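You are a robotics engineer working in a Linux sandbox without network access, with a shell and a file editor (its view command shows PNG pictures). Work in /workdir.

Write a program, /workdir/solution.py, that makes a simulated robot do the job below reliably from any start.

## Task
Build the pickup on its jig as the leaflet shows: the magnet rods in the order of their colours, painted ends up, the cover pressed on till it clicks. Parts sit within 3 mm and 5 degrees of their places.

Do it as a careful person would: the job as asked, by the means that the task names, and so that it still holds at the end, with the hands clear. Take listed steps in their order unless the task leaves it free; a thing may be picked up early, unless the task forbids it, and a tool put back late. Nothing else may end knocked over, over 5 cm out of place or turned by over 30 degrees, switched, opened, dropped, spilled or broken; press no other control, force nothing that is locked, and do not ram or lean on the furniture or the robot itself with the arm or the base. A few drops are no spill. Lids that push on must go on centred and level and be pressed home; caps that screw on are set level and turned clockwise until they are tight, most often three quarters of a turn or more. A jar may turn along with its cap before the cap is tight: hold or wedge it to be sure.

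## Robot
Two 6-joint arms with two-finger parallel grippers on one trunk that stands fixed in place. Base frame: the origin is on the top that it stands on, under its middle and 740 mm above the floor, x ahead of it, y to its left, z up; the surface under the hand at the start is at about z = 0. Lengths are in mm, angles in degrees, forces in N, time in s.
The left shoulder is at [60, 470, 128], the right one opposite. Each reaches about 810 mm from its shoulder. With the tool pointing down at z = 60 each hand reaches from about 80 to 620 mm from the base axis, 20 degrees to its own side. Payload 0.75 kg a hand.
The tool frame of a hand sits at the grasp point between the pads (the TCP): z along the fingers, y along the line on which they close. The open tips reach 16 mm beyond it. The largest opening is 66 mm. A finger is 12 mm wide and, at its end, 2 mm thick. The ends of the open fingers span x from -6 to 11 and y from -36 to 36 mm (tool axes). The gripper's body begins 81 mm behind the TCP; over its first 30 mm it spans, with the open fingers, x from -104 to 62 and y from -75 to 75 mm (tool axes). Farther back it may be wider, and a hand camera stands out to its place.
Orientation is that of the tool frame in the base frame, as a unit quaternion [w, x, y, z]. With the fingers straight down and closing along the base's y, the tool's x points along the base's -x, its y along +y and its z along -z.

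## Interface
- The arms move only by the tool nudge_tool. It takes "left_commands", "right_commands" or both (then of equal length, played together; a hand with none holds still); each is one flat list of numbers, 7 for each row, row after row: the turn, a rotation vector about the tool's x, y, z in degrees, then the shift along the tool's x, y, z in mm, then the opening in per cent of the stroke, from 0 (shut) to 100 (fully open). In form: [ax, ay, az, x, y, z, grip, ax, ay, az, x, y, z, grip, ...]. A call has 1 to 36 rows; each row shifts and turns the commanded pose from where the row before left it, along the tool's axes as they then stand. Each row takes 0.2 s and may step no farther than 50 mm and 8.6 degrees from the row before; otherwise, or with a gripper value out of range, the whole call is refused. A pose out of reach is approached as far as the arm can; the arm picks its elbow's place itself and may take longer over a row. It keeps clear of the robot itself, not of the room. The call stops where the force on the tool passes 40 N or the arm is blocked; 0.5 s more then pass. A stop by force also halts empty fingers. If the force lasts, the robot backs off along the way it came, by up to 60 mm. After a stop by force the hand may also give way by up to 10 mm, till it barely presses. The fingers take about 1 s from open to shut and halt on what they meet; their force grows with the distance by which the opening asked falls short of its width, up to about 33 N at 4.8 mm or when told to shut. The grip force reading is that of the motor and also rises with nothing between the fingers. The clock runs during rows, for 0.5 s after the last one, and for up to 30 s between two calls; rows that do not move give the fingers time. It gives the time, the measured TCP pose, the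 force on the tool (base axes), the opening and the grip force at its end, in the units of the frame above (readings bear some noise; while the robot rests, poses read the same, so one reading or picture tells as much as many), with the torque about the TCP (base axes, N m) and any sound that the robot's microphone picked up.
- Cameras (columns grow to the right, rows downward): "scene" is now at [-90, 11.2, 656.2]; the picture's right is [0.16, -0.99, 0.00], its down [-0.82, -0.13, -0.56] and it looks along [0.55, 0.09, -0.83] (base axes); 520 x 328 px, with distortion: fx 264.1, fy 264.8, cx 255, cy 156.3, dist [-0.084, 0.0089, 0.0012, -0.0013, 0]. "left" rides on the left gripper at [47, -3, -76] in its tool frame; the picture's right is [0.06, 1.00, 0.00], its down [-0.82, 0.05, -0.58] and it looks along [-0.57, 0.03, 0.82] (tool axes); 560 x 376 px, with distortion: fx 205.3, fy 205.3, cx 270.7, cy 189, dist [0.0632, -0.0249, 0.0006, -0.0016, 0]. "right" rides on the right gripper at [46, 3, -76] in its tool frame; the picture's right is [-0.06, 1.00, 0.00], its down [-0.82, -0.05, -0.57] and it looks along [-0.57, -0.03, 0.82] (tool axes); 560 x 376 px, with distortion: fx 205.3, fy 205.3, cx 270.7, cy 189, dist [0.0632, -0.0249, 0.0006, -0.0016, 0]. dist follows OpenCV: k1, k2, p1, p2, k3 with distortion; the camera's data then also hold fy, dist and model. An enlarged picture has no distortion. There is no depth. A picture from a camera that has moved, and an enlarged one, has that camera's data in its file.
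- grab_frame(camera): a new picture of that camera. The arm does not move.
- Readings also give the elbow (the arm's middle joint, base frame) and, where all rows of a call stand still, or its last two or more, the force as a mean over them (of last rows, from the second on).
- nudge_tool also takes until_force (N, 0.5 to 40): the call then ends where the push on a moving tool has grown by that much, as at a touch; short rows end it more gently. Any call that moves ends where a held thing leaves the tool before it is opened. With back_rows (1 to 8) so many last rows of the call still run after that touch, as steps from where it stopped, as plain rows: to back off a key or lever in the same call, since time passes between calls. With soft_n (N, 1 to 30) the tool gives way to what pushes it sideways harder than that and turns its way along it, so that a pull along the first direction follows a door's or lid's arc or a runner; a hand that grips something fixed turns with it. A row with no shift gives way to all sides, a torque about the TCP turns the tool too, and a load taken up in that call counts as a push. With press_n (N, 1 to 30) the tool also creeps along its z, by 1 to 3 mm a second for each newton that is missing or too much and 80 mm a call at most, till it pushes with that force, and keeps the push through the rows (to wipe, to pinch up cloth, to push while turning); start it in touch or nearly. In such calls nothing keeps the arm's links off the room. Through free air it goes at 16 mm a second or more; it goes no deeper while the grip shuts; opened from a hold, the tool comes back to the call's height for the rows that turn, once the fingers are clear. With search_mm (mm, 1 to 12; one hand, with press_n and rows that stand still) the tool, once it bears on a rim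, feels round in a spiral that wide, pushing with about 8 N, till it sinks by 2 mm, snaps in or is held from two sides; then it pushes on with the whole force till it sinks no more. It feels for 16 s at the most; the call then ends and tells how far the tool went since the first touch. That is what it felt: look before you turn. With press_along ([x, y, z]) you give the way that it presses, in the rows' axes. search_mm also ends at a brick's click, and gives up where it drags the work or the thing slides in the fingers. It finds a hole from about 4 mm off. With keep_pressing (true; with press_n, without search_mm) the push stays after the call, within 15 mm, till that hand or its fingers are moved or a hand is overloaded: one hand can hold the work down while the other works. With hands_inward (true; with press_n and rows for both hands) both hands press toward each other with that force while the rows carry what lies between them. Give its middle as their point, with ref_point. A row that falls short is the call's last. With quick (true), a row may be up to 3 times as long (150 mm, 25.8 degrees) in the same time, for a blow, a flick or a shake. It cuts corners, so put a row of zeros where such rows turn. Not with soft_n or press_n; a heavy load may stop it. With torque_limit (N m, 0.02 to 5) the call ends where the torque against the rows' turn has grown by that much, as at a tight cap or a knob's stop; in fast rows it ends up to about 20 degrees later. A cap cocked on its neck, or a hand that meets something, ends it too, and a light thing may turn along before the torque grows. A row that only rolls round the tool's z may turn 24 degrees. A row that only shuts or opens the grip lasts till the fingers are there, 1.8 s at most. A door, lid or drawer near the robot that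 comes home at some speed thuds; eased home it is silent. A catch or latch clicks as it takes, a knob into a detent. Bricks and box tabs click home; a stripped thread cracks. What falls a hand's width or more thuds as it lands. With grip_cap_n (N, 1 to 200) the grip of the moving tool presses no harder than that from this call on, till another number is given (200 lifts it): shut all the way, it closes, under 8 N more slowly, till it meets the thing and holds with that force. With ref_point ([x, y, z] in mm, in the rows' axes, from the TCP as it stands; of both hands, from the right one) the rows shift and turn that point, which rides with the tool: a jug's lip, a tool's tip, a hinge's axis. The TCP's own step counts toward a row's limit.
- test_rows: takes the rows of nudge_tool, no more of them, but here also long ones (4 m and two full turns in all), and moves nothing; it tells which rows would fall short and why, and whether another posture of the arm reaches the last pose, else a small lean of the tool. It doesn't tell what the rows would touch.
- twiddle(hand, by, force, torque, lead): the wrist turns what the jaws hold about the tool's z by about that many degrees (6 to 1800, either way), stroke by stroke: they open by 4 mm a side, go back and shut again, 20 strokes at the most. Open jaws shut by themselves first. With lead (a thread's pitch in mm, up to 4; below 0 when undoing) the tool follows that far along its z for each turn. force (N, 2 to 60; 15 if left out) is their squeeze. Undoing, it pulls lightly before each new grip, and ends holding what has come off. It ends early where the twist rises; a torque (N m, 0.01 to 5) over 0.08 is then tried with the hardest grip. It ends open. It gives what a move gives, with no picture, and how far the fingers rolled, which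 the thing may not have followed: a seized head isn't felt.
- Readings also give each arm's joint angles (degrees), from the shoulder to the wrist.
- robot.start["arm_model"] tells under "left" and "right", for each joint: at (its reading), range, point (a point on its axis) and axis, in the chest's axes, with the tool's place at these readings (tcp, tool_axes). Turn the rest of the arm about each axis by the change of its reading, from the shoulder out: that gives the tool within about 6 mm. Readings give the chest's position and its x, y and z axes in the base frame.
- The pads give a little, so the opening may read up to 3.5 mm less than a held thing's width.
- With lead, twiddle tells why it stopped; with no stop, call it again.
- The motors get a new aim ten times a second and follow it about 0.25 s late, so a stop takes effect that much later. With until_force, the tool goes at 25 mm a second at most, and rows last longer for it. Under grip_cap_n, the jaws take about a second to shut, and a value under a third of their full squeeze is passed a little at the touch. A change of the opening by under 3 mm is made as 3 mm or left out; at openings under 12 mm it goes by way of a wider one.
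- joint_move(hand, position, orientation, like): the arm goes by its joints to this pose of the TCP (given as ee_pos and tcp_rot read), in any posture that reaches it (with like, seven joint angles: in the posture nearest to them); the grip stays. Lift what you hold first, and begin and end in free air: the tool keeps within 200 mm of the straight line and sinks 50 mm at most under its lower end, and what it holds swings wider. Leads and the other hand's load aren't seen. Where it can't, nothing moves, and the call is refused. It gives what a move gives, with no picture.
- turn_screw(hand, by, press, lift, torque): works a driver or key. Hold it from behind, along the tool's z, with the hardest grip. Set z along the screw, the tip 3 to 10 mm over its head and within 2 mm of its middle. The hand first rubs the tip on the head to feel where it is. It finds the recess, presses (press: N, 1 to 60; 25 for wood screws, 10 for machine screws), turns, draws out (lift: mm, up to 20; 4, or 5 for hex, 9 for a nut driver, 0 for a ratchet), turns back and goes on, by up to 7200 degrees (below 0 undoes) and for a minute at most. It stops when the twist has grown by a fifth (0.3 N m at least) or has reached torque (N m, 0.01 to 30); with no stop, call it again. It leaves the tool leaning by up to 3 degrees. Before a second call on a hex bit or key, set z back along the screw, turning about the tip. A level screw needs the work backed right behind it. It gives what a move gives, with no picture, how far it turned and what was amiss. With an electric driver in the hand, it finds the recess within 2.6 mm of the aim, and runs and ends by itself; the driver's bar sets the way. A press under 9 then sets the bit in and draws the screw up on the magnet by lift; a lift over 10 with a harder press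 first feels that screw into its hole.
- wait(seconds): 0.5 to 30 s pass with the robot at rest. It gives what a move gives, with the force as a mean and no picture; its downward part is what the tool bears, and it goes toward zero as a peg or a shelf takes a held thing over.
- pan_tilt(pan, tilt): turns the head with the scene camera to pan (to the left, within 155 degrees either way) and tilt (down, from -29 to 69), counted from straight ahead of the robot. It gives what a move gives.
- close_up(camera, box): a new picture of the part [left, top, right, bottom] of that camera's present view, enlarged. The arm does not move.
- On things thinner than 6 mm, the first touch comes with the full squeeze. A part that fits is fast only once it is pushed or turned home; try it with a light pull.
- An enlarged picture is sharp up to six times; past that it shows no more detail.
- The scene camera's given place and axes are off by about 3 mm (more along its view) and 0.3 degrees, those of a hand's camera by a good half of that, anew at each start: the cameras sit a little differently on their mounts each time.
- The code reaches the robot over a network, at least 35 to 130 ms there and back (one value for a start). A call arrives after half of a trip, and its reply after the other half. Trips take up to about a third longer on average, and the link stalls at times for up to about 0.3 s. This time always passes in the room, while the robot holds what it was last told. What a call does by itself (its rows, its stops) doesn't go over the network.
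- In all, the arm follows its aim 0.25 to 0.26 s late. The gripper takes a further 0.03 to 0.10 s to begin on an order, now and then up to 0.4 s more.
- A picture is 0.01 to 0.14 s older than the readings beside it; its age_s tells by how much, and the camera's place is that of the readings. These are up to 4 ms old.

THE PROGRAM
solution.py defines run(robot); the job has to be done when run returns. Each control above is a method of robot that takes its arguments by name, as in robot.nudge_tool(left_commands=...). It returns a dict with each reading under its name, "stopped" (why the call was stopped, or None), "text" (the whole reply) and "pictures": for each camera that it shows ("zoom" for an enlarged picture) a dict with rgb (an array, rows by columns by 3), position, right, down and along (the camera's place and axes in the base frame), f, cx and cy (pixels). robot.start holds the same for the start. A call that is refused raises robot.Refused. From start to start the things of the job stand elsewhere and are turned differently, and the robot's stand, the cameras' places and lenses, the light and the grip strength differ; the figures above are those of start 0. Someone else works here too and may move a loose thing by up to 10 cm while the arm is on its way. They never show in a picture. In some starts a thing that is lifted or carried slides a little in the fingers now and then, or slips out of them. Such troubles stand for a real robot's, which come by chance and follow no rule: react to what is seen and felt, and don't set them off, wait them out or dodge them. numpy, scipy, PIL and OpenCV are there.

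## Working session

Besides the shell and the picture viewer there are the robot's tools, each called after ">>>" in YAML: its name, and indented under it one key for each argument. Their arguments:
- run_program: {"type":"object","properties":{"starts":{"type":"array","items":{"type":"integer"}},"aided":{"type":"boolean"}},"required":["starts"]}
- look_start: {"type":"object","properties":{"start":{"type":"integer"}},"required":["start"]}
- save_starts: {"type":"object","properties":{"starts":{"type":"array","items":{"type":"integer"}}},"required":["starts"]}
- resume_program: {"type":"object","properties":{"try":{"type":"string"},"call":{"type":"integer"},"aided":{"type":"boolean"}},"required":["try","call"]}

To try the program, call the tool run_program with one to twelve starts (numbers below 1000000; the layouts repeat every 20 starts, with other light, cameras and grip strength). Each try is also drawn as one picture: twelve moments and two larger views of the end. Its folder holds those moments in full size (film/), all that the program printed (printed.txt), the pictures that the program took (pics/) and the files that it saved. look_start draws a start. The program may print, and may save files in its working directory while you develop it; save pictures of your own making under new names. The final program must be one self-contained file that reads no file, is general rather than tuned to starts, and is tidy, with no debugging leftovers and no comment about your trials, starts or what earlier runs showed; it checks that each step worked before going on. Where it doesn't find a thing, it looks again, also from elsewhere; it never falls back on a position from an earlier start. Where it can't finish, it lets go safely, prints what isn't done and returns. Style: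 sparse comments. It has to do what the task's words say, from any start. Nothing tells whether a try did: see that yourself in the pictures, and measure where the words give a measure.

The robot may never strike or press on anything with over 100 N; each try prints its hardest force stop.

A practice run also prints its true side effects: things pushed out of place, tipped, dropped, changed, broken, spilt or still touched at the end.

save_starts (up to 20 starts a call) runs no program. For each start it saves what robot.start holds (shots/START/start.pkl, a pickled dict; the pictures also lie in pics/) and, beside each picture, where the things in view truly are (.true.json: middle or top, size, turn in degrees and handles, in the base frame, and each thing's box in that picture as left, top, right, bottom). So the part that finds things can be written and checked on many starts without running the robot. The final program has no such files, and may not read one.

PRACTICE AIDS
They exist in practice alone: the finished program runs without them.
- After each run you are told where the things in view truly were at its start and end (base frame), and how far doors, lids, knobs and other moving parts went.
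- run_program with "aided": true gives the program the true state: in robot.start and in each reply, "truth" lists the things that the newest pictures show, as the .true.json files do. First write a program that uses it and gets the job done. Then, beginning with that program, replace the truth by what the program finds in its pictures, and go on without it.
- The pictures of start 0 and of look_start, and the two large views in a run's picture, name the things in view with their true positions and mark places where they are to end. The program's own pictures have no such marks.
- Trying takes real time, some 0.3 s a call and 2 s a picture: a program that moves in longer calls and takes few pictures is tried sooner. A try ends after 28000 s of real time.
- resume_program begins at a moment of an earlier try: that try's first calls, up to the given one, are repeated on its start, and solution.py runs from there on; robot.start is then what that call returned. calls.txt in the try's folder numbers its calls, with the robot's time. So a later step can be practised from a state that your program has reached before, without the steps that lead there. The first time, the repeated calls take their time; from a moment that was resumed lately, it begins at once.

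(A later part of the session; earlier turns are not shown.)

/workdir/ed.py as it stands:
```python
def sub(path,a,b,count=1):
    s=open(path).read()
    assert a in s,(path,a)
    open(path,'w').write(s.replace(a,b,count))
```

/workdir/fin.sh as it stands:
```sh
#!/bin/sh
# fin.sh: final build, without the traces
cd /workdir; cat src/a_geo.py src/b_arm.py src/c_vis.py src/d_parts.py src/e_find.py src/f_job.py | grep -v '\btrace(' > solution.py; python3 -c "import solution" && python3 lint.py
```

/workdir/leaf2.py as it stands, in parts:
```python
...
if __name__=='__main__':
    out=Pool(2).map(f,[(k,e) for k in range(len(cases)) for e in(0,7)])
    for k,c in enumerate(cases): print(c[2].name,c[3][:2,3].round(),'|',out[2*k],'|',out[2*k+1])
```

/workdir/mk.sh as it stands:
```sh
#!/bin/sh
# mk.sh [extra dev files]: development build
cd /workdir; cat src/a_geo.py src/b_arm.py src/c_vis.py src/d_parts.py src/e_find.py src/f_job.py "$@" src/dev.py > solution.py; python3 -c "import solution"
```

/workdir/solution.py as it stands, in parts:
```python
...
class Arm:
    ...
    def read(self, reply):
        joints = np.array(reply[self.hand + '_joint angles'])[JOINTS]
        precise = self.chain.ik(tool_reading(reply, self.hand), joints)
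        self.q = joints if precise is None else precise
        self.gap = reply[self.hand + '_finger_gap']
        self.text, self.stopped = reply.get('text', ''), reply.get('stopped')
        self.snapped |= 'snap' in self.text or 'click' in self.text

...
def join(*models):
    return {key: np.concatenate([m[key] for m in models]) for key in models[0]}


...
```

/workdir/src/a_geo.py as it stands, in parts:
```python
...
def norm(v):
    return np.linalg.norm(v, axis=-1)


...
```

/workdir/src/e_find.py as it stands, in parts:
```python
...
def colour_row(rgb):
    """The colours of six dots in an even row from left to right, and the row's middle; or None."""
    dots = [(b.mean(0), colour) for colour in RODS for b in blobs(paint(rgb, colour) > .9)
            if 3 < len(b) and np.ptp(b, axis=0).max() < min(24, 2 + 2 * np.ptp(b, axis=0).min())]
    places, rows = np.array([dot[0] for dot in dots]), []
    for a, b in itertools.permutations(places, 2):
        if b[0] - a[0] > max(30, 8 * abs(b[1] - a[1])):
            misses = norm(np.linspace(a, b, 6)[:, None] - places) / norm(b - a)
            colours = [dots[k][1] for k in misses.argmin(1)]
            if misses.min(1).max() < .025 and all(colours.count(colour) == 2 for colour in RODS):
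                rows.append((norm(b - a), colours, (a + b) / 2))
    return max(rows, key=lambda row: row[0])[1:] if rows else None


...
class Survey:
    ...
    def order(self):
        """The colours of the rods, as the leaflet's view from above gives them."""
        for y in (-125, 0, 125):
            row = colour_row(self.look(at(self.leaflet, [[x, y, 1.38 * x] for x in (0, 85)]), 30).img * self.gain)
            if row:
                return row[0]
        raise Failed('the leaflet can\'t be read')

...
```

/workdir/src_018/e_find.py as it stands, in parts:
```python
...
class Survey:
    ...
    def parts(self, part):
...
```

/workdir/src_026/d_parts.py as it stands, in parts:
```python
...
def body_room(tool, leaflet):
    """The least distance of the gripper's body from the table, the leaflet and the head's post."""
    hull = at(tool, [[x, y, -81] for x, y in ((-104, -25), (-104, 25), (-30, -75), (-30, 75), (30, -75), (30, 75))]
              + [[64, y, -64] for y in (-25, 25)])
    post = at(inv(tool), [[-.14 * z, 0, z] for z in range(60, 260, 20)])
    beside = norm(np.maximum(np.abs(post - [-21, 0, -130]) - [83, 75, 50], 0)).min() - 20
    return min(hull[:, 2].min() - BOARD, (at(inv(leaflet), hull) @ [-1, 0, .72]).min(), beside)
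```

```bash
cd /workdir && python3 - <<'E'
from ed import sub
sub('src/d_parts.py',"(-30, -75), (-30, 75), (30, -75), (30, 75))]","(-30, -84), (-30, 84), (30, -84), (30, 84))]")
E
OMP_NUM_THREADS=1 OPENBLAS_NUM_THREADS=1 sed -i 's/for e in(0,7)/for e in(0,0)/' leaf2.py && OMP_NUM_THREADS=1 python3 leaf2.py | cut -d'|' -f1,2; ./fin.sh; grep -n -E '#|"""' solution.py | cut -c1-150
```

```text
cover [332. 256.] |  16.0 l [18. 20.] room 15 
cover [413. 196.] |   6.0 l [-0. 12.] room 65 
red rod [406. 137.] |   6.2 l [-0. 12.] room 60 
bobbin [315.   6.] |   6.6 l [-0. 12.] room 53 
cover [407.  92.] |   6.5 l [-0. 12.] room 37 
red rod [385.  18.] |   7.0 l [-0. 12.] room 35 
red rod [ 335. -245.] |   5.2 r [-0. 12.] room 40 
red rod [410.  59.] |   6.7 l [-0. 12.] room 66 
cover [322. 256.] |   4.7 l [-0. 12.] room 40 
1:"""Builds a single-coil pickup on its jig: plate, bobbin, six magnet rods, cover."""
12:# ---------------------------------------------------------------- geometry (mm, degrees)
76:# ---------------------------------------------------------------- arms
78:JOINTS = [0, 1, 3, 4, 5, 6]                       # the third reading is no joint
80:TIP = np.array([3.8, 0, 15.8])                    # middle of the fingertips in the tool frame
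82:LEAD = np.array([[-.3, -.3, -1.2, 0, -.2, -.3],    # aim less position of a joint that runs backward
83:                 [.3, -.3, -.05, .1, .1, .35]])    # and forward
84:STILL = np.array([.04, .04, .08, .02, .02, .1])   # smaller steps are not worth taking
86:CARRY = 85.                                       # height of the fingertips on their way
87:ELBOW_ROOM = 495.                                 # how far the elbows may stand out sideways
127:        """The elbow-up joint angles for a pose of the hand, or None."""
145:    """One arm. Poses given to it and by it are true ones; self.q and self.aim are in the motors' own terms."""
157:        self.opening = STROKE                     # goes out with the next move
158:        self.jig = None                           # the jig as this arm's camera places it
175:        """How awkward a pose is for the arm; infinite if it can't take it."""
184:        """A pose that high over the goal, drawn in or out as far as the arm needs."""
193:        """An absolute move in free air, after which the commanded pose is known exactly."""
205:        """Sends joint aims as rows; False if the arm was stopped on the way."""
225:        lead[0, 1] -= norm(points[[2, 4], :2] - self.base) @ [.002, .0027]   # friction grows with the load
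229:        """Runs joints along a path with a lead for friction, then eases their motors so that nothing creeps."""
255:            if norm((goal[:3, 3] - origin)[:2]) > 60:     # a swing round the shoulder keeps the elbow in
267:        """Lifts the fingertips to a height, straight up at first."""
278:        """Goes to that height over a goal, at carrying height on the way."""
284:        """The pose from which the shoulder alone lowers a point of the tool by that height to the goal."""
291:        """Steps of shoulder and wrist that bring a point of the tool to its goal, and the sideways miss they mend."""
299:        """Brings a point of the tool over its goal with the wrist, which has the least friction."""
316:        """Lowers a point of the tool to its goal and beyond, as far as what it meets lets it."""
333:        """A close-up round some points."""
343:    """The box of a camera's picture that holds points given in its own axes, with a margin in mm."""
355:# ---------------------------------------------------------------- edge models
357:ANY, LIGHTER, WARMER = np.array([[0, 0, 0, 0], [.58, .58, .58, 0], [0, 0, 0, 1]])   # looks of an edge's outer side
382:    """Edge samples of a plane curve swept along a profile of (offset, z); the outermost one in the picture counts.
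383:    With face 1 or -1 they show only from above or from below."""
419:# ---------------------------------------------------------------- pictures
422:    """An undistorted picture with its camera's pose and the regions that the fingers hide."""
472:        """Which points lie behind one of the boxes (pose, low corner, high corner)."""
483:        """Where the model's edges should lie: model points, pixels, normals, visibility."""
496:        """Distance along each normal to the most likely edge."""
508:    """Moves the pose till the model's edges lie on the picture's; gives the share of edges that agree."""
529:    """Slides each candidate pose across the picture to where the edge directions match best; the best come first."""
554:    """Searches round a pose that is known to about sigma, and to a radius in mm across the picture."""
562:# ---------------------------------------------------------------- the parts
563:# Own axes: x along the length, the tab and the red stripe at -y, z up from the underside.
564:# The jig's z counts from the top of its bar; a rod's from its unpainted end.
566:BOARD, BAR = 9., 35.                              # heights over the table
569:WOOD = np.array([145., 122., 96.])                # mean colour of the table and the board in neutral light
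572:Hold = collections.namedtuple('Hold', 'pose width')   # where the fingertips go, with z towards the hand
576:    """A kind of part: its edges, the coloured boxes that make it up and the boxes that hide its own edges."""
584:        self.turns, self.ways = range(0, 360, symmetry), range(0, symmetry, 180)   # yaws that look alike, and unlike
585:        self.sigma = np.array([6, 6, 4, 1.5, 1.5, 5])   # how well its pose is known from one look
588:                      for roll, x, depth, width in spare for yaw in (0, 180)]   # for when it has fallen over
640:        """Points along the upper edge of its box."""
647:    """The tool's pose with the fingertips at the origin, pointing down, the hand leaning to +x by tilt."""
652:    """The least distance of some points from the fingers and the space between them."""
659:    """The least distance of the gripper's body from the table, the leaflet and the head's post."""
667:# ---------------------------------------------------------------- finding things
679:    """How strongly pixels have a rod's colour; paint lies above 1."""
685:    """The pixels (column, row) of each patch of a mask, the largest first."""
696:    """The colours of six dots in an even row from left to right, and the row's middle; or None."""
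721:    """The table as a camera sees it, laid out as a plan with one pixel a millimetre."""
737:        """Draws the plan from close-ups, in neutral light."""
756:        """The blobs of a mask that belong neither to the leaflet nor to the head's post."""
763:        """The point at that height which a pixel of the plan shows."""
768:        """The level pose at that height in the middle of a patch, with x along its length."""
773:        """The height of the table, the board or the jig under some points."""
777:        """The height of what bears the thing that a pixel shows at some height above its foot."""
781:        """The middle of the leaflet's foot, with x pointing behind it."""
797:        """The colours of the rods, as the leaflet's view from above gives them."""
819:        """The level pose of a part that shows in a patch, and how well the part fits there at one of some tilts."""
831:        """The loose things of a kind."""
857:    """The share of a part's bulk that shows in its colours."""
870:    """A fit for each way that a part may have rolled; M gives no more than its middle and the way its length runs."""
878:    """The jig's pose, first by its colours, which nothing else shares, then by all its edges."""
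885:    """The pose of the standing rod of that colour that is nearest to M, or None."""
894:    """Slides a held rod's pose along the slit between the fingers to where its paint begins."""
909:    """Turns a held rod's pose about its cap till the foot's edge fits too."""
921:# ---------------------------------------------------------------- the job
923:VIEWPOINTS = (8, 72, 0), (16, 62, 20), (4, 62, -20), (12, 66, 0), (10, 80, 10), (6, 66, -10)   # tilt, height, yaw
927:    """How a thing is taken and where it goes."""
937:        self.arm = None                           # the arm at work
939:        self.seated = []                          # things on the jig, posed in its axes
940:        self.held = None                          # the thing in the hand, posed in the tool's axes
941:        self.span, self.origin = 0., None         # its width between the fingers, and where it can be put back
944:    # ---- planning
947:        """Finds the jig and all that is still loose with the head's camera."""
958:        """Looks down with the hands' cameras for what the head's camera has missed."""
974:        """The fingers' least height over what lies under them, open or shut on a width."""
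979:        """The cheapest way to take a thing and bring it to its seat."""
1018:    # ---- seeing with a hand's camera
1025:        """Finds the camera's place from the fingers' edges, and the joints' errors from views of the jig."""
1059:        """Goes to a pose for looking, drawn back from the leaflet as far as need be."""
1064:        """Where a loose thing is, within a radius of where it should be."""
1078:        """Near 1 for a pose that shows the part's colours and lies on what is under it, rather than in it."""
1084:        """Where a thing is that may have fallen over: the pose that fits best in views from both sides."""
1103:        """Brings the pose of the thing in the hand up to date."""
1129:        """Brings the poses of the jig and the held thing up to date."""
1142:        """The same from close up, for a rod and the bobbin."""
1154:        """The held thing's pose in its seat's axes."""
1176:        """Makes sure, with the hand clear and from a second place if need be, that a thing sits in its seat."""
1182:    # ---- handling
1185:        """Brings a hand over a thing and sees how it lies; plans anew if it lies askew."""
1203:        upright = lean(way.hold.pose) < 1         # a fallen thing shows too few edges from here
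1215:            arm.relax()                           # a finger may be resting on something
1231:        """Shuts the fingers, which square a thing up and bring it to their middle."""
1238:        """Where in the air a fallen thing is offered, and how the other hand takes it; both hands lean alike."""
1251:        """Passes a thing that was picked up on its side or back to the other hand, which takes it the right way."""
1289:        """Aims the held thing and lowers it from the height at which it begins to go in; True if it went in."""
1322:        """Presses on the cover's top, with the fingertips on both sides of the rods, till it clicks."""
1345:        """Puts what the hand holds back where it came from."""
1376:                raise                             # otherwise it has slipped out, maybe into its seat
1386:        """Tries a step again, after a new look round, till it works."""
1406:        self.check(COVER, self.on_jig(COVER).pose)    # no second try: a cover that has clicked would lift the bobbin
```

```bash
cd /workdir && cat > e5.py <<'E'
from ed import sub
import glob,re
drop=["The elbow-up joint angles for a pose","Lifts the fingertips to a height","Goes to that height over a goal","A close-up round some points",
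"An undistorted picture with its camera","Distance along each normal","Points along the upper edge","The pixels (column, row) of each patch",
"Draws the plan from close-ups","The height of the table, the board or the jig","The colours of the rods, as the leaflet","The loose things of a kind",
"The pose of the standing rod of that colour","How a thing is taken and where it goes","Finds the jig and all that is still loose","The cheapest way to take a thing",
"Where a loose thing is, within","Brings the pose of the thing in the hand","Brings the poses of the jig and the held","The same from close up",
"Makes sure, with the hand clear","Tries a step again","Goes to a pose for looking","The blobs of a mask that belong","The level pose at that height in the middle",
"Which points lie behind one of the boxes","Brings a hand over a thing","Looks down with the hands","Lowers a point of the tool to its goal and beyond"]
for f in glob.glob('src/[a-f]_*.py'):
    out=[];lines=open(f).read().split('\n');skip=False
    for i,l in enumerate(lines):
        if l.strip().startswith('"""') and any(l.strip()[3:].startswith(d) for d in drop):
            skip=lines[i+1]=='' ;continue
        if skip: skip=False;continue
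        out.append(l)
    open(f,'w').write('\n'.join(out))
sub('src/a_geo.py','"""Builds a single-coil pickup on its jig: plate, bobbin, six magnet rods, cover."""',
'''"""Builds a single-coil pickup on its jig: plate, bobbin, six magnet rods, cover.

The head's camera reads the leaflet and finds the parts. Each arm is calibrated on the jig, and its
camera fits edge models to guide every grasp and insertion and to check the result.
"""''')
F='src/e_find.py'
sub(F,"from left to right, and the row's middle; or None.","from left to right, or None.")
sub(F,"rows.append((norm(b - a), colours, (a + b) / 2))","rows.append((norm(b - a), colours))")
sub(F,"return max(rows, key=lambda row: row[0])[1:] if rows else None","return max(rows)[1] if rows else None")
sub(F,"                return row[0]\n","                return row\n")
E
python3 e5.py && ./fin.sh && wc solution.py && grep -c -E '#|"""' solution.py && OMP_NUM_THREADS=1 python3 sv1.py 0 7 11 2>&1 | cut -c1-200; sed -n '/the job$/,$p' solution.py | sed -n '1,20p;240,500p'
```

```text
 1395  8461 67077 solution.py
84
start0 rybbry leaf [91. -1.] -0.3 -90.0 jig [3. 4.] 0.0 | p [0, 1, 0] 0 [0.62] | b [0, 1, 0] 0 [0.7] | c [1, 1, 0] -1 [0.8]
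start7 rybbry leaf [93. -1.] 0.0 -90.0 jig [ 1. -2.] 0.0 | p [-1, 0, 0] 0 [0.71] | b [-1, 1, 0] 1 [0.64] | c [3, 2, -7] 1 [0.19, 0.7]
start11 rybbry leaf [94. -1.] 1.7 -88.0 jig [0. 1.] 0.0 | p [0, 0, 0] 0 [0.59] | b [-1, 1, 0] 0 [0.58] | c [-1, 1, 0] 1 [0.77]
# ---------------------------------------------------------------- the job

VIEWPOINTS = (8, 72, 0), (16, 62, 20), (4, 62, -20), (12, 66, 0), (10, 80, 10), (6, 66, -10)   # tilt, height, yaw


class Way(collections.namedtuple('Way', 'cost arm pose hold grasp seat')):
    def tool(self, pose, height=0.):
        return pose @ self.hold.pose @ shift(z=height) @ self.grasp


class Job:
    def __init__(self, robot):
        self.robot = robot
        self.arms = [Arm(robot, hand) for hand in ('left', 'right')]
        self.arm = None                           # the arm at work
        self.survey, self.jig, self.loose = None, None, []
        self.seated = []                          # things on the jig, posed in its axes
        self.held = None                          # the thing in the hand, posed in the tool's axes
        self.span, self.origin = 0., None         # its width between the fingers, and where it can be put back
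        self.failures = []
        else:
            found, quality = locate(view, part.edges, M, (3, 3, 3, 3, 3, 2), 3, part.own)
        miss = norm(at(found, part.corners) - at(M, part.corners)).max()
        return miss < within and quality > .48 and likeness(view, part, found) > .5

    def check(self, part, seat, within=2.8):
        if not self.sits(part, seat, within):
            self.face_jig(*VIEWPOINTS[3])
            if not self.sits(part, seat, within):
                raise Failed(f'the {part.name} does not sit in its place')

    # ---- handling

    def approach(self, thing, seat):
        part, way = thing.part, self.plan(thing, seat, self.arms)
        if way.arm is None:
            raise Failed(f'the {part.name} is out of reach')
        self.engage(way.arm)
        way.arm.opening = STROKE
        self.face(way.tool(way.pose, 48))
        thing.pose = self.see(part, way.pose, 22, part.sigma * [2, 2, 2.5, 2, 2, 1.5])
        askew = norm(untwist(inv(way.pose) @ thing.pose)[3:]) > 8
        way = self.plan(thing, seat, [way.arm]) if askew else way
        if way.cost > 60:
            raise Failed(f'the fingers can\'t get at the {part.name}')
        if askew:
            self.face(shift(z=35) @ way.tool(thing.pose))
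        return way

    def pick(self, thing, way):
        arm, part, M = self.arm, thing.part, thing.pose
        upright = lean(way.hold.pose) < 1         # a fallen thing shows too few edges from here
        arm.opening = way.hold.width + 16
        arm.move(arm.hover(way.tool(M, 28 if part is PLATE else 18), 0), 10)
        M = self.see(part, M, 5, part.sigma) if upright else M
        lift = np.clip(2 - self.clearance(way.tool(M), way.hold.width), 0, 7)
        arm.move(way.tool(M, lift), 4)
        for _ in range(3):
            arm.trim(way.tool(M, lift), TIP, 0, 1., 2.)
            M = self.see(part, M, 2, part.sigma / 2) if upright else M
            miss = untwist(inv(way.tool(M, lift)) @ arm.pose())
            if norm(miss[:2]) < 2 and abs(miss[2]) < 1.8:
                break
            arm.relax()                           # a finger may be resting on something
        if np.abs(miss[:3]).max() > 3.5:
            raise Failed(f'the fingers don\'t get round the {part.name}')
        if lift > 1:
            arm.lower(way.tool(M, lift), TIP, min(lift, 4.5))
        self.take(Thing(part, M), way.hold)
        if at(inv(self.held.pose @ way.hold.pose), TIP)[2] < -3.5:
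            self.release()
            raise Failed(f'the {part.name} sits too deep in the fingers')
        self.origin = arm.pose()
        self.loose.remove(thing)
        arm.rise()
        if upright:
            self.see_held()

    def take(self, thing, hold):
        """Shuts the fingers, which square a thing up and bring it to their middle."""
        self.arm.grip(0)
        pose = inv(self.arm.pose()) @ thing.pose @ hold.pose
        squared = rot(np.degrees(np.cross(pose[:3, 1], [0, -1, 0]))) @ pose[:3, :3]
        self.held, self.span = Thing(thing.part, frame(squared, pose[:3, 3] * [1, 0, 1]) @ inv(hold.pose)), hold.width

    def plan_hand_over(self, taker, seat):
        """Where in the air a fallen thing is offered, and how the other hand takes it; both hands lean alike."""
        part, G, ways = self.held.part, grasp(10), []
        aside = shift(-4 * np.sign(inv(self.held.pose)[0, 3]))
        for yaw, roll, usual in itertools.product((0, 180), (-90, -45, 45, 90), part.holds):
            M = shift(260, 0, 190) @ turn(z=yaw) @ turn(x=roll)
            offer, hold = M @ inv(self.held.pose), Hold(aside @ usual.pose, usual.width)
            cost = self.arm.strain(offer) + abs(180 - lean(offer) - lean(M))
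            cost += sum(taker.strain(M @ hold.pose @ shift(z=z) @ G) for z in (0, 60))
            cost += 5 * taker.strain(self.jig @ seat @ hold.pose @ G)
            ways.append(Way(cost, taker, M, hold, G, seat))
        return min(ways, key=lambda way: way.cost)

    def hand_over(self, seat):
        """Passes a thing that was picked up on its side or back to the other hand, which takes it the right way."""
        giver, taker = self.arms if self.arm is self.arms[0] else self.arms[::-1]
        part, grip, way = self.held.part, (self.held, self.span), self.plan_hand_over(taker, seat)
        if way.cost == np.inf or not self.holds():
            raise Failed(f'the {part.name} can\'t be turned over')
        lay = self.origin @ self.held.pose
        giver.rise(150)
        giver.move(way.pose @ inv(self.held.pose))
        full, empty = giver, taker
        try:
            self.arm, taker.opening, M = taker, way.hold.width + 30, giver.pose() @ self.held.pose
            taker.move(way.tool(M, 80))
            for height, radius, sigma in (40, 14, (10, 10, 8, 25, 10, 6)), (18, 5, (4, 4, 3, 3, 3, 3)):
                taker.move(way.tool(M, height), 8)
                M = self.see(part, M, radius, sigma)
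            for _ in range(2):
                taker.move(way.tool(M), 5)
            self.take(Thing(part, M), way.hold)
            if not self.holds():
                self.held, self.span = grip
                raise Failed(f'the other hand misses the {part.name}')
            full, empty = taker, giver
        finally:
            self.arm = full
            empty.grip(44)
            empty.move(empty.pose() @ shift(z=-70), 10)
            empty.move(empty.rest, 35)
        spots = [shift(*lay[:2, 3], self.survey.ground(lay[:3, 3])) @ turn(z=heading(lay) + yaw) for yaw in (0, 180)]
        self.origin = min((spot @ inv(self.held.pose) for spot in spots), key=taker.strain)
        return way

    def goal(self, seat, height):
        return self.arm.jig @ seat @ shift(z=height) @ inv(self.held.pose)

    def stand_off(self, seat, height, **how):
        self.arm.move(self.arm.above(self.goal(seat, height), self.held.pose[:3, 3], 4.5), 5, **how)

    def peck(self, seat, height, beyond, enough):
        """Aims the held thing and lowers it from the height at which it begins to go in; True if it went in."""
        arm, part = self.arm, self.held.part
        self.measure(seat)
        arm.trim(self.goal(seat, height), self.held.pose[:3, 3], 3.5, .6, 5 if isinstance(part, Rod) else .6)
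        for more in (0, 3):
            arm.lower(self.goal(seat, height), self.held.pose[:3, 3], beyond + more)
            error = shift(z=-height) @ self.measure(seat)
            depth = -at(error, [[x * part.high[0], 0, 0] for x in (-.9, .9)])[:, 2].max()
            if depth > enough and norm(error[:2, 3]) < 2.5:
                return True
            if depth < 1.3:
                return False
        return isinstance(part, Rod) and depth > 1.8

    def insert(self, seat, height, beyond, enough, clear=0.):
        arm = self.arm
        for attempt in range(3):
            goal = self.goal(seat, height + clear)
            if attempt:
                arm.rise()
                arm.move(arm.hover(shift(*25 * arm.jig[:3, 1]) @ goal, 30))
                self.see_held()
            arm.travel(goal, 20)
            self.see_jig()
            if clear:
                self.stand_off(seat, height + clear)
            for k in range(5):
                self.stand_off(seat, height, free=k == 0)
                if self.peck(seat, height, beyond, enough):
                    return
        raise Failed(f'the {self.held.part.name} does not go into its place')

    def press_home(self, seat):
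        """Presses on the cover's top, with the fingertips on both sides of the rods, till it clicks."""
        arm = self.arm
        for x in (0, -16, 16, 0):
            if arm.snapped:
                return
            self.check(COVER, seat, 7)
            arm.opening = 12
            goal = arm.jig @ seat @ shift(x, 0, COVER.high[2]) @ grasp(0)
            arm.move(arm.hover(goal, 20), 12)
            arm.move(arm.above(goal, TIP, 8), 5)
            arm.trim(goal, TIP, 8, 1., 3.)
            arm.lower(goal, TIP, 2)
            arm.press(30, 10)
            arm.rise(100)
        if not arm.snapped:
            raise Failed('the cover does not click')

    def release(self):
        self.arm.relax()
        self.arm.grip(self.span + 14)
        self.held = None

    def let_go(self):
        """Puts what the hand holds back where it came from."""
        arm = self.arm
        if self.holds():
            arm.travel(self.origin, 16)
            arm.trim(self.origin, TIP, 14, .6, 2.)
            arm.lower(self.origin, TIP, 0)
        if self.held is not None:
            self.release()

    def bring_home(self, part, seat):
        if isinstance(part, Rod):
            self.insert(seat, 15, 6.5, 3)
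        elif part is COVER:
            self.arm.snapped = False
            self.insert(seat, 13, 14, 3, clear=6)
            self.arm.press(8, 3)
            self.arm.press(30, 8)
        else:
            self.insert(seat, PIN_TOP - part.seat, PIN_TOP - part.seat + 1, 2.8)

    def fit_part(self, part, seat):
        things = [t for t in self.loose if t.part is part] or self.search(part)
        thing = min(things, key=lambda t: self.plan(t, seat, self.arms).cost) if len(things) > 1 else things[0]
        way = self.approach(thing, seat)
        self.pick(thing, way)
        if lean(way.hold.pose) > 1:
            way = self.hand_over(seat)
        try:
            self.bring_home(part, way.seat)
        except Failed:
            if self.holds():
                raise                             # otherwise it has slipped out, maybe into its seat
        self.release()
        self.arm.rise(100)
        if part is COVER:
            self.press_home(way.seat)
        else:
            self.check(part, way.seat)
        self.seated.append(Thing(part, way.seat))

    def persist(self, step, *arguments):
        for attempt in range(5):
            try:
                if attempt or self.survey is None:
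                    self.let_go()
                    self.look_round(*((56, 350), (50, 420))[attempt > 1])
                return step(*arguments)
            except (Failed, self.robot.Refused) as failure:
                trouble = failure
                self.failures.append((arguments[:1], self.arm))
        raise Failed(str(trouble))

    def build(self):
        for arm in self.arms:
            arm.anchor(arm.rest)
        rods = [(RODS[colour], x) for colour, x in zip(self.persist(lambda: self.survey.order()), HOLES)]
        for arm in self.arms[::-1]:
            self.persist(self.engage, arm)
        for part, x in [(PLATE, 0), (BOBBIN, 0), *sorted(rods, key=lambda rod: rod[0].length), (COVER, 0)]:
            self.persist(self.fit_part, part, shift(x, 0, part.seat))
        self.check(COVER, self.on_jig(COVER).pose)    # no second try: a cover that has clicked would lift the bobbin

    def missing(self):
        parts = collections.Counter([PLATE, BOBBIN, *RODS.values(), *RODS.values(), COVER])
        parts.subtract(thing.part for thing in self.seated)
        return [part.name for part in parts.elements()]


def run(robot):
    job = Job(robot)
    for step in job.build, job.let_go, job.park:
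        try:
            step()
        except (Failed, robot.Refused) as trouble:
            print('Could not finish:', trouble)
    if job.missing():
        print('Not fitted:', ', '.join(job.missing()))
```

```bash
cd /workdir && ./mk.sh src/x_drop.py; cp -r src src_028
```

```text
(no output)
```

>>> run_program:
  starts: [0,3,7,8,11,13,15,18]
  aided: true

```text
start 0: the program ran to its end; ended at 208 s after 140 calls; force stops 0; side effects: none; picture: runs/028_start0/film.png
truly, at the start (base frame, mm): copper base plate middle [230.0, 210.0, 19.0], turned -90.0 degrees; wound bobbin middle [309.0, 248.0, 17.0], turned 111.0 degrees; medium magnet rod middle [216.0, 93.0, 19.0], turned 142.0 degrees; long magnet rod middle [240.0, -176.0, 20.0], turned -90.0 degrees; long magnet rod middle [300.0, -80.0, 20.0], turned -90.0 degrees; short magnet rod middle [195.0, 75.0, 18.0], turned 113.0 degrees; medium magnet rod middle [269.0, -249.0, 10.0], turned -146.0 degrees; white pickup cover middle [413.0, 196.0, 16.0], turned 135.0 degrees; pickup jig middle [275.0, 40.0, 26.0], turned -90.0 degrees; brown parts board middle [295.0, 40.0, 9.0], turned -90.0 degrees; pickup leaflet middle [560.0, 40.0, 133.0], turned -90.0 degrees
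truly, at the end (base frame, mm): copper base plate middle [275.0, 40.0, 36.0], turned 90.0 degrees; wound bobbin middle [270.0, 40.0, 45.0], turned -90.0 degrees; short magnet rod middle [383.0, 50.0, 18.0], turned -156.0 degrees; medium magnet rod middle [216.0, 93.0, 19.0], turned 142.0 degrees; long magnet rod middle [240.0, -176.0, 20.0], turned -90.0 degrees; long magnet rod middle [300.0, -80.0, 20.0], turned -90.0 degrees; short magnet rod middle [195.0, 75.0, 18.0], turned 113.0 degrees; medium magnet rod middle [269.0, -249.0, 10.0], turned -146.0 degrees; white pickup cover middle [413.0, 196.0, 16.0], turned 135.0 degrees; pickup jig middle [275.0, 40.0, 26.0], turned -90.0 degrees; brown parts board middle [295.0, 40.0, 9.0], turned -90.0 degrees; pickup leaflet middle [560.0, 40.0, 133.0], turned -90.0 degrees
Not fitted: red rod, red rod, yellow rod, yellow rod, blue rod, blue rod, cover

start 3: the program ran to its end; ended at 178 s after 131 calls; force stops 0; side effects: none; picture: runs/028_start3/film.png
truly, at the start (base frame, mm): copper base plate middle [130.0, 210.0, 19.0], turned -90.0 degrees; wound bobbin middle [274.0, 241.0, 17.0], turned -172.0 degrees; short magnet rod middle [255.0, -151.0, 18.0], turned -19.0 degrees; long magnet rod middle [200.0, -80.0, 20.0], turned -90.0 degrees; short magnet rod middle [180.0, -130.0, 18.0], turned 99.0 degrees; white pickup cover middle [296.0, 160.0, 16.0], turned -132.0 degrees; pickup leaflet middle [454.0, 102.0, 133.0], turned -89.0 degrees; brown parts board middle [195.0, 40.0, 9.0], turned -90.0 degrees; pickup jig middle [175.0, 40.0, 26.0], turned -90.0 degrees
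truly, at the end (base frame, mm): copper base plate middle [175.0, 40.0, 36.0], turned -90.0 degrees; wound bobbin middle [170.0, 40.0, 45.0], turned -90.0 degrees; short magnet rod middle [255.0, -151.0, 18.0], turned -19.0 degrees; medium magnet rod middle [76.0, -86.0, 19.0], turned -71.0 degrees; long magnet rod middle [140.0, -176.0, 20.0], turned -90.0 degrees; long magnet rod middle [200.0, -80.0, 20.0], turned -90.0 degrees; short magnet rod middle [180.0, -130.0, 18.0], turned 99.0 degrees; white pickup cover middle [296.0, 160.0, 16.0], turned -132.0 degrees; pickup leaflet middle [454.0, 102.0, 133.0], turned -89.0 degrees; pickup jig middle [175.0, 40.0, 26.0], turned -90.0 degrees; brown parts board middle [195.0, 40.0, 9.0], turned -90.0 degrees
Not fitted: red rod, red rod, yellow rod, yellow rod, blue rod, blue rod, cover

start 7: the program ran to its end; ended at 144 s after 131 calls; force stops 0; side effects: none; picture: runs/028_start7/film.png
truly, at the start (base frame, mm): copper base plate middle [130.0, 210.0, 19.0], turned -90.0 degrees; wound bobbin middle [315.0, 6.0, 17.0], turned -61.0 degrees; long magnet rod middle [200.0, -80.0, 20.0], turned -90.0 degrees; white pickup cover middle [332.0, 258.0, 14.0], turned -106.0 degrees; pickup leaflet middle [460.0, 40.0, 133.0], turned -90.0 degrees
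truly, at the end (base frame, mm): copper base plate middle [175.0, 40.0, 36.0], turned -90.0 degrees; wound bobbin middle [170.0, 40.0, 45.0], turned -90.0 degrees; medium magnet rod middle [113.0, 23.0, 19.0], turned -96.0 degrees; long magnet rod middle [140.0, -176.0, 20.0], turned -90.0 degrees; long magnet rod middle [200.0, -80.0, 20.0], turned -90.0 degrees; short magnet rod middle [85.0, 13.0, 18.0], turned 119.0 degrees; medium magnet rod middle [138.0, -203.0, 19.0], turned 99.0 degrees; white pickup cover middle [332.0, 258.0, 14.0], turned -106.0 degrees; pickup leaflet middle [460.0, 40.0, 133.0], turned -90.0 degrees; pickup jig middle [175.0, 40.0, 26.0], turned -90.0 degrees; brown parts board middle [195.0, 40.0, 9.0], turned -90.0 degrees
Not fitted: red rod, red rod, yellow rod, yellow rod, blue rod, blue rod, cover

start 8: the program ran to its end; ended at 188 s after 140 calls; force stops 0; side effects: none; picture: runs/028_start8/film.png
truly, at the start (base frame, mm): copper base plate middle [230.0, 160.0, 19.0], turned -90.0 degrees; wound bobbin middle [377.0, -73.0, 17.0], turned -42.0 degrees; short magnet rod middle [397.0, -206.0, 18.0], turned 1.0 degrees; medium magnet rod middle [188.0, 78.0, 19.0], turned -125.0 degrees; long magnet rod middle [300.0, -130.0, 20.0], turned -90.0 degrees; short magnet rod middle [280.0, -163.0, 18.0], turned -77.0 degrees; medium magnet rod middle [320.0, -200.0, 19.0], turned 78.0 degrees; white pickup cover middle [407.0, 92.0, 16.0], turned 95.0 degrees; pickup jig middle [275.0, -10.0, 26.0], turned -90.0 degrees; brown parts board middle [295.0, -10.0, 9.0], turned -90.0 degrees; pickup leaflet middle [559.0, -38.0, 133.0], turned -87.0 degrees
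truly, at the end (base frame, mm): copper base plate middle [275.0, -10.0, 36.0], turned -90.0 degrees; wound bobbin middle [270.0, -9.0, 45.0], turned -90.0 degrees; short magnet rod middle [397.0, -206.0, 18.0], turned 1.0 degrees; medium magnet rod middle [188.0, 78.0, 19.0], turned -125.0 degrees; long magnet rod middle [240.0, -226.0, 20.0], turned -90.0 degrees; long magnet rod middle [300.0, -130.0, 20.0], turned -90.0 degrees; short magnet rod middle [280.0, -163.0, 18.0], turned -77.0 degrees; medium magnet rod middle [320.0, -200.0, 19.0], turned 78.0 degrees; white pickup cover middle [407.0, 92.0, 16.0], turned 95.0 degrees; pickup jig middle [275.0, -10.0, 26.0], turned -90.0 degrees; brown parts board middle [295.0, -10.0, 9.0], turned -90.0 degrees; pickup leaflet middle [559.0, -38.0, 133.0], turned -87.0 degrees
Not fitted: red rod, red rod, yellow rod, yellow rod, blue rod, blue rod, cover

start 11: the program ran to its end; ended at 150 s after 130 calls; force stops 0; side effects: none; picture: runs/028_start11/film.png
truly, at the start (base frame, mm): copper base plate middle [180.0, 110.0, 19.0], turned -90.0 degrees; wound bobbin middle [350.0, -59.0, 17.0], turned -107.0 degrees; short magnet rod middle [237.0, 23.0, 18.0], turned 125.0 degrees; medium magnet rod middle [165.0, -21.0, 19.0], turned -118.0 degrees; long magnet rod middle [250.0, -180.0, 20.0], turned -90.0 degrees; short magnet rod middle [167.0, -59.0, 18.0], turned -23.0 degrees; medium magnet rod middle [275.0, -245.0, 19.0], turned -56.0 degrees; white pickup cover middle [326.0, -157.0, 16.0], turned -147.0 degrees; pickup leaflet middle [507.0, -21.0, 133.0], turned -88.0 degrees; pickup jig middle [225.0, -60.0, 26.0], turned -90.0 degrees; brown parts board middle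 [245.0, -60.0, 9.0], turned -90.0 degrees
truly, at the end (base frame, mm): copper base plate middle [225.0, -60.0, 36.0], turned -90.0 degrees; wound bobbin middle [220.0, -60.0, 45.0], turned -90.0 degrees; short magnet rod middle [237.0, 23.0, 18.0], turned 125.0 degrees; medium magnet rod middle [165.0, -21.0, 19.0], turned -118.0 degrees; long magnet rod middle [190.0, -276.0, 20.0], turned -90.0 degrees; long magnet rod middle [250.0, -180.0, 20.0], turned -90.0 degrees; short magnet rod middle [167.0, -59.0, 18.0], turned -23.0 degrees; medium magnet rod middle [275.0, -245.0, 19.0], turned -56.0 degrees; white pickup cover middle [326.0, -157.0, 16.0], turned -147.0 degrees; pickup jig middle [225.0, -60.0, 26.0], turned -90.0 degrees; brown parts board middle [245.0, -60.0, 9.0], turned -90.0 degrees; pickup leaflet middle [507.0, -21.0, 133.0], turned -88.0 degrees
Not fitted: red rod, red rod, yellow rod, yellow rod, blue rod, blue rod, cover

start 13: the program ran to its end; ended at 215 s after 147 calls; force stops 0; side effects: none; picture: runs/028_start13/film.png
truly, at the start (base frame, mm): copper base plate middle [130.0, 160.0, 19.0], turned -90.0 degrees; wound bobbin middle [195.0, 160.0, 17.0], turned -90.0 degrees; short magnet rod middle [295.0, -44.0, 18.0], turned -101.0 degrees; long magnet rod middle [140.0, -226.0, 20.0], turned -90.0 degrees; long magnet rod middle [200.0, -130.0, 20.0], turned -90.0 degrees; white pickup cover middle [289.0, 111.0, 16.0], turned -60.0 degrees; pickup leaflet middle [451.0, -131.0, 133.0], turned -91.0 degrees; pickup jig middle [175.0, -10.0, 26.0], turned -90.0 degrees; brown parts board middle [195.0, -10.0, 9.0], turned -90.0 degrees
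truly, at the end (base frame, mm): copper base plate middle [175.0, -10.0, 36.0], turned -90.0 degrees; wound bobbin middle [170.0, -10.0, 45.0], turned -90.0 degrees; short magnet rod middle [295.0, -44.0, 18.0], turned -101.0 degrees; medium magnet rod middle [82.0, -119.0, 19.0], turned -101.0 degrees; long magnet rod middle [140.0, -226.0, 20.0], turned -90.0 degrees; long magnet rod middle [200.0, -130.0, 20.0], turned -90.0 degrees; short magnet rod middle [100.0, 98.0, 18.0], turned 156.0 degrees; white pickup cover middle [289.0, 111.0, 16.0], turned -60.0 degrees; pickup leaflet middle [451.0, -131.0, 133.0], turned -91.0 degrees; pickup jig middle [175.0, -10.0, 26.0], turned -90.0 degrees; brown parts board middle [195.0, -10.0, 9.0], turned -90.0 degrees
Not fitted: red rod, red rod, yellow rod, yellow rod, blue rod, blue rod, cover

start 15: the program ran to its end; ended at 321 s after 191 calls; force stops 0; side effects: none; picture: runs/028_start15/film.png
truly, at the start (base frame, mm): copper base plate middle [230.0, 160.0, 19.0], turned -90.0 degrees; wound bobbin middle [407.0, 0.0, 17.0], turned -144.0 degrees; short magnet rod middle [398.0, -80.0, 18.0], turned 14.0 degrees; medium magnet rod middle [377.0, -250.0, 19.0], turned 34.0 degrees; long magnet rod middle [240.0, -226.0, 20.0], turned -90.0 degrees; long magnet rod middle [300.0, -130.0, 20.0], turned -90.0 degrees; medium magnet rod middle [232.0, -266.0, 19.0], turned 152.0 degrees; white pickup cover middle [385.0, 84.0, 16.0], turned -19.0 degrees; pickup jig middle [275.0, -10.0, 26.0], turned -90.0 degrees; brown parts board middle [295.0, -10.0, 9.0], turned -90.0 degrees; pickup leaflet middle [560.0, -10.0, 133.0], turned -90.0 degrees
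truly, at the end (base frame, mm): copper base plate middle [275.0, -10.0, 36.0], turned 90.0 degrees; wound bobbin middle [270.0, -10.0, 45.0], turned -90.0 degrees; short magnet rod middle [398.0, -80.0, 18.0], turned 14.0 degrees; medium magnet rod middle [377.0, -250.0, 19.0], turned 34.0 degrees; long magnet rod middle [240.0, -226.0, 20.0], turned -90.0 degrees; long magnet rod middle [300.0, -130.0, 20.0], turned -90.0 degrees; short magnet rod middle [157.0, -171.0, 9.0], turned 146.0 degrees; medium magnet rod middle [232.0, -266.0, 19.0], turned 152.0 degrees; white pickup cover middle [385.0, 84.0, 16.0], turned -19.0 degrees; pickup jig middle [275.0, -10.0, 26.0], turned -90.0 degrees; brown parts board middle [295.0, -10.0, 9.0], turned -90.0 degrees; pickup leaflet middle [560.0, -10.0, 133.0], turned -90.0 degrees
Not fitted: red rod, red rod, yellow rod, yellow rod, blue rod, blue rod, cover

start 18: the program ran to its end; ended at 376 s after 241 calls; force stops 0; side effects: none; picture: runs/028_start18/film.png
truly, at the start (base frame, mm): copper base plate middle [130.0, 210.0, 19.0], turned -90.0 degrees; wound bobbin middle [275.0, 17.0, 17.0], turned 0.0 degrees; short magnet rod middle [204.0, 120.0, 18.0], turned -131.0 degrees; long magnet rod middle [200.0, -80.0, 20.0], turned -90.0 degrees; white pickup cover middle [322.0, 256.0, 16.0], turned 73.0 degrees; pickup leaflet middle [460.0, 40.0, 133.0], turned -90.0 degrees; pickup jig middle [175.0, 40.0, 26.0], turned -90.0 degrees; brown parts board middle [195.0, 40.0, 9.0], turned -90.0 degrees
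truly, at the end (base frame, mm): copper base plate middle [175.0, 40.0, 36.0], turned -90.0 degrees; wound bobbin middle [223.0, 39.0, 25.0], turned -92.0 degrees; short magnet rod middle [204.0, 120.0, 18.0], turned -131.0 degrees; long magnet rod middle [140.0, -176.0, 20.0], turned -90.0 degrees; long magnet rod middle [200.0, -80.0, 20.0], turned -90.0 degrees; short magnet rod middle [98.0, -109.0, 18.0], turned 103.0 degrees; white pickup cover middle [322.0, 256.0, 16.0], turned 72.0 degrees; pickup leaflet middle [460.0, 40.0, 133.0], turned -90.0 degrees; pickup jig middle [175.0, 40.0, 26.0], turned -90.0 degrees; brown parts board middle [195.0, 40.0, 9.0], turned -90.0 degrees
Could not finish: the bobbin is not where it was
Not fitted: bobbin, red rod, red rod, yellow rod, yellow rod, blue rod, blue rod, cover
```

```bash
cd /workdir && ls && cat runs/028_start18/brief.txt | head -80; ls runs/028_start18 | head -60
```

```text
aims.py
cal1.pkl
cal1.py
cal2.py
capfit.py
capfit2.py
col.py
cover_map.py
depth.py
dist.py
dv.py
e1.py
e2.py
e3.py
e4.py
e5.py
ed.py
ff.py
fin.sh
fing.py
fing2.py
fitjig.py
fitparts.py
fm.py
fm2.py
fr1.py
fr2.py
fr3.py
fr4.py
good_017.py
good_018.py
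good_025.py
good_026.py
hc.py
jc.py
jc2.py
jc3.py
jig_map.py
jl.py
jt.py
jt2.py
jt3.py
kin.py
kin_body.txt
lag.py
leaf.py
leaf2.py
lib0.py
lint.py
mk.sh
mont.py
pics
plt.py
prot.py
rep.py
runs
shots
sl.py
slip.py
solution.py
src
src_017
src_018
src_022a
src_023
src_025
src_026
src_028
start0
sv0.py
sv1.py
sv2.py
vis0.py
vis1.py
16 SURVEY pla[132, 214, 18] bob[276, 26, 9] cov[330, 263, 0] red[206, 124, 9] red[99, -104, 9] yel[76, -199, 9] yel[53, 210, 0] blu[141, -171, 9] blu[202, -76, 9]
32 PLAN plate [132.2 214.3  18. ] 0.0 4.0 left [-0.  4.  0.]
52 PECK plate [ 0.4 -0.1 -7.1  0.4 -0.3  0.3]
57 CHECK plate 1.8 0.8 1.0
57 PLAN bobbin [276.1  26.    9. ] 0.0 5.3 left [-0. 12.  0.]
75 DROP bobbin [-9.8 10.9 19.1]
76 LOST? ping
    raise Failed('dropped')
<run_path>.Failed: dropped
81 CHECK bobbin 2.3 0.4 0.7
83 CHECK bobbin 4.6 0.3 0.7
83 FAILED the bobbin does not sit in its place
97 SURVEY cov[330, 263, 0] red[206, 124, 9] red[99, -104, 9] yel[76, -199, 9] yel[53, 210, 0] blu[141, -171, 9] blu[202, -76, 9]
98 TRUTH wound bobbin [224.0, 46.0, 21.0] -90.0 113
110 SEARCH bobbin [232.4  48.9   9. ]
110 PLAN bobbin [232.4  48.9   9. ] 0.0 31.3 right [-23.9  11.8  -2.5]
122 FALLEN [227.2  44.8  18. ] 115:0.53 112:0.48 106:0.20 75:0.19 67:0.16 75:0.13
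122 REPLAN 114.5 40.1 [-24.    3.9  -0.8]
135 HANDOVER 1.7 [  0.   68.9 166.3] [56.3  7.1 97.1 33.2 38.6 38.5] [  54.     7.8   96.3   44.3   51.8 -151. ]
144 FAILED the bobbin is not where it was
144 PUTBACK bobbin
169 SURVEY bob[231, 45, 9] cov[329, 263, 0] red[206, 124, 9] red[100, -104, 9] yel[76, -199, 9] yel[53, 210, 0] blu[202, -75, 9] blu[141, -171, 9]
170 TRUTH wound bobbin [223.0, 39.0, 25.0] -92.0 87
170 PLAN bobbin [230.9  45.4   9. ] 0.0 39.1 left [-24.    3.9  -0.8]
181 FALLEN [226.6  53.7  18.1] 88:0.09 70:0.08 89:0.06 107:0.05 107:0.04 87:0.03
181 FAILED the bobbin is not where it was
198 SURVEY bob[226, 44, 9] cov[330, 263, 0] red[206, 124, 9] red[99, -104, 9] yel[77, -199, 9] yel[53, 210, 0] blu[202, -75, 9] blu[141, -171, 9]
199 TRUTH wound bobbin [223.0, 39.0, 25.0] -92.0 87
199 PLAN bobbin [226.1  44.3   9. ] 0.0 44.3 right [24.   3.9  0.8]
210 FALLEN [222.2  37.6  22.3] 70:0.19 70:0.17 106:0.16 72:0.12 58:0.11 69:0.09
210 FAILED the bobbin is not where it was
227 SURVEY bob[233, 44, 9] cov[330, 263, 0] red[206, 124, 9] red[100, -104, 9] yel[77, -199, 9] yel[53, 210, 0] blu[202, -75, 9] blu[142, -171, 9]
228 TRUTH wound bobbin [223.0, 39.0, 25.0] -92.0 87
228 PLAN bobbin [233.3  44.1   9. ] 0.0 36.1 left [24.   3.9  0.8]
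239 FALLEN [232.   40.7  27.1] 104:0.18 104:0.15 77:0.14 77:0.14 104:0.13 75:0.11
239 FAILED the bobbin is not where it was
END 241 375.9
brief.txt
calls.txt
film
film.png
log.pkl
o0014_survey_plate.jpg
o0015_survey_bobbin.jpg
o0016_survey_cover.jpg
o0020_jig_jig.jpg
o0022_jig_jig.jpg
o0024_jig_jig.jpg
o0028_jig_jig.jpg
o0030_jig_jig.jpg
o0032_jig_jig.jpg
o0035_see_plate.jpg
o0037_see_plate.jpg
o0040_see_plate.jpg
o0044_held_plate.jpg
o0047_base_jig.jpg
o0047_held_plate.jpg
o0049_base_jig.jpg
o0049_held_plate.jpg
o0052_base_jig.jpg
o0052_held_plate.jpg
o0057_check_jig.jpg
o0057_check_plate.jpg
o0060_see_bobbin.jpg
o0062_see_bobbin.jpg
o0065_see_bobbin.jpg
o0069_held_bobbin.jpg
o0072_base_jig.jpg
o0072_held_bobbin.jpg
o0074_base_jig.jpg
o0074_held_bobbin.jpg
o0081_check_bobbin.jpg
o0081_check_jig.jpg
o0083_check_bobbin.jpg
o0083_check_jig.jpg
o0096_headjig_jig.jpg
o0097_survey_cover.jpg
o0110_survey_bobbin.jpg
o0114_see_bobbin.jpg
o0122_fallen_bobbin.jpg
o0141_see_bobbin.jpg
o0166_headjig_jig.jpg
o0167_survey_bobbin.jpg
o0168_survey_bobbin.jpg
o0169_survey_cover.jpg
o0173_see_bobbin.jpg
o0181_fallen_bobbin.jpg
o0195_headjig_jig.jpg
o0196_survey_bobbin.jpg
o0197_survey_bobbin.jpg
o0198_survey_cover.jpg
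o0202_see_bobbin.jpg
o0210_fallen_bobbin.jpg
o0224_headjig_jig.jpg
o0225_survey_bobbin.jpg
o0226_survey_bobbin.jpg
o0227_survey_cover.jpg
```

```bash
cd /workdir && cat fin.sh mk.sh; wc -l src/*.py; cat src/x_drop.py
```

```text
#!/bin/sh
# fin.sh: final build, without the traces
cd /workdir; cat src/a_geo.py src/b_arm.py src/c_vis.py src/d_parts.py src/e_find.py src/f_job.py | grep -v '\btrace(' > solution.py; python3 -c "import solution" && python3 lint.py
#!/bin/sh
# mk.sh [extra dev files]: development build
cd /workdir; cat src/a_geo.py src/b_arm.py src/c_vis.py src/d_parts.py src/e_find.py src/f_job.py "$@" src/dev.py > solution.py; python3 -c "import solution"
   78 src/a_geo.py
  275 src/b_arm.py
  202 src/c_vis.py
  104 src/d_parts.py
   57 src/dev.py
  249 src/e_find.py
  518 src/f_job.py
   24 src/x_aided.py
   45 src/x_drop.py
   38 src/x_fall.py
   38 src/x_fall2.py
   43 src/x_mess.py
  213 src/x_try1.py
 1884 total

# dev: lets the held part slip out at a random moment
DROPS = dict(bobbin=1, cover=0, plate=0)
ONLY = (PLATE, BOBBIN)
def drop_build(self):
    rng = np.random.default_rng(int(abs(sum(self.robot.start['left_joint angles'])) * 100))
    job, left, fuse = self, dict(DROPS), [None]
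    play = Arm.play
    def dropping(arm, aims, **o):
        if job.held is not None and arm.opening == 0 and left.get(job.held.part.name, 0) and job.holds():
            if fuse[0] is None:
                fuse[0] = rng.choice([2, 2, 3, 3, 4, 4, 5])
            fuse[0] -= 1
            if fuse[0] < 0:
                fuse[0] = None
                left[job.held.part.name] -= 1
                Arm.play = play
                try:
                    if norm(arm.chain.fk(aims[-1])[:2, 3] - arm.chain.fk(arm.q)[:2, 3]) > 40:
                        arm.play(aims[:max(1, int(len(aims) * rng.uniform(.4, .8)))])
                    else:
                        arm.move(shift(*rng.normal(0, 6, 2), rng.uniform(3, 10)) @ arm.pose() @ turn(y=rng.normal(0, 4)) @ turn(x=rng.normal(0, 4)))
                    trace('DROP', job.held.part.name, at(inv(job.jig), (arm.pose() @ job.held.pose)[:3, 3]))
                    arm.opening = job.span + 8
                    arm.play([arm.aim] * 3)
                finally:
                    Arm.play = dropping
                raise Failed('dropped')
        return play(arm, aims, **o)
    Arm.play = dropping
    look_round = Job.look_round
    def looking(s, *a):
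        look_round(s, *a)
        for t in s.robot.grab_frame(camera='scene').get('truth') or []:
            if ('bobbin' in t['name'] or 'cover' in t['name'] or 'plate' in t['name']):
                note('truth', truth=t)
                if t['tilt'] > 2: trace('TRUTH', t['name'], t['centre'], t['yaw'], t['tilt'])
    Job.look_round = looking
    for arm in self.arms:
        arm.anchor(arm.rest)
    for arm in self.arms[::-1]:
        self.persist(self.engage, arm)
    for part in ONLY:
        self.persist(self.fit_part, part, shift(0, 0, part.seat))
Job.build = drop_build
```

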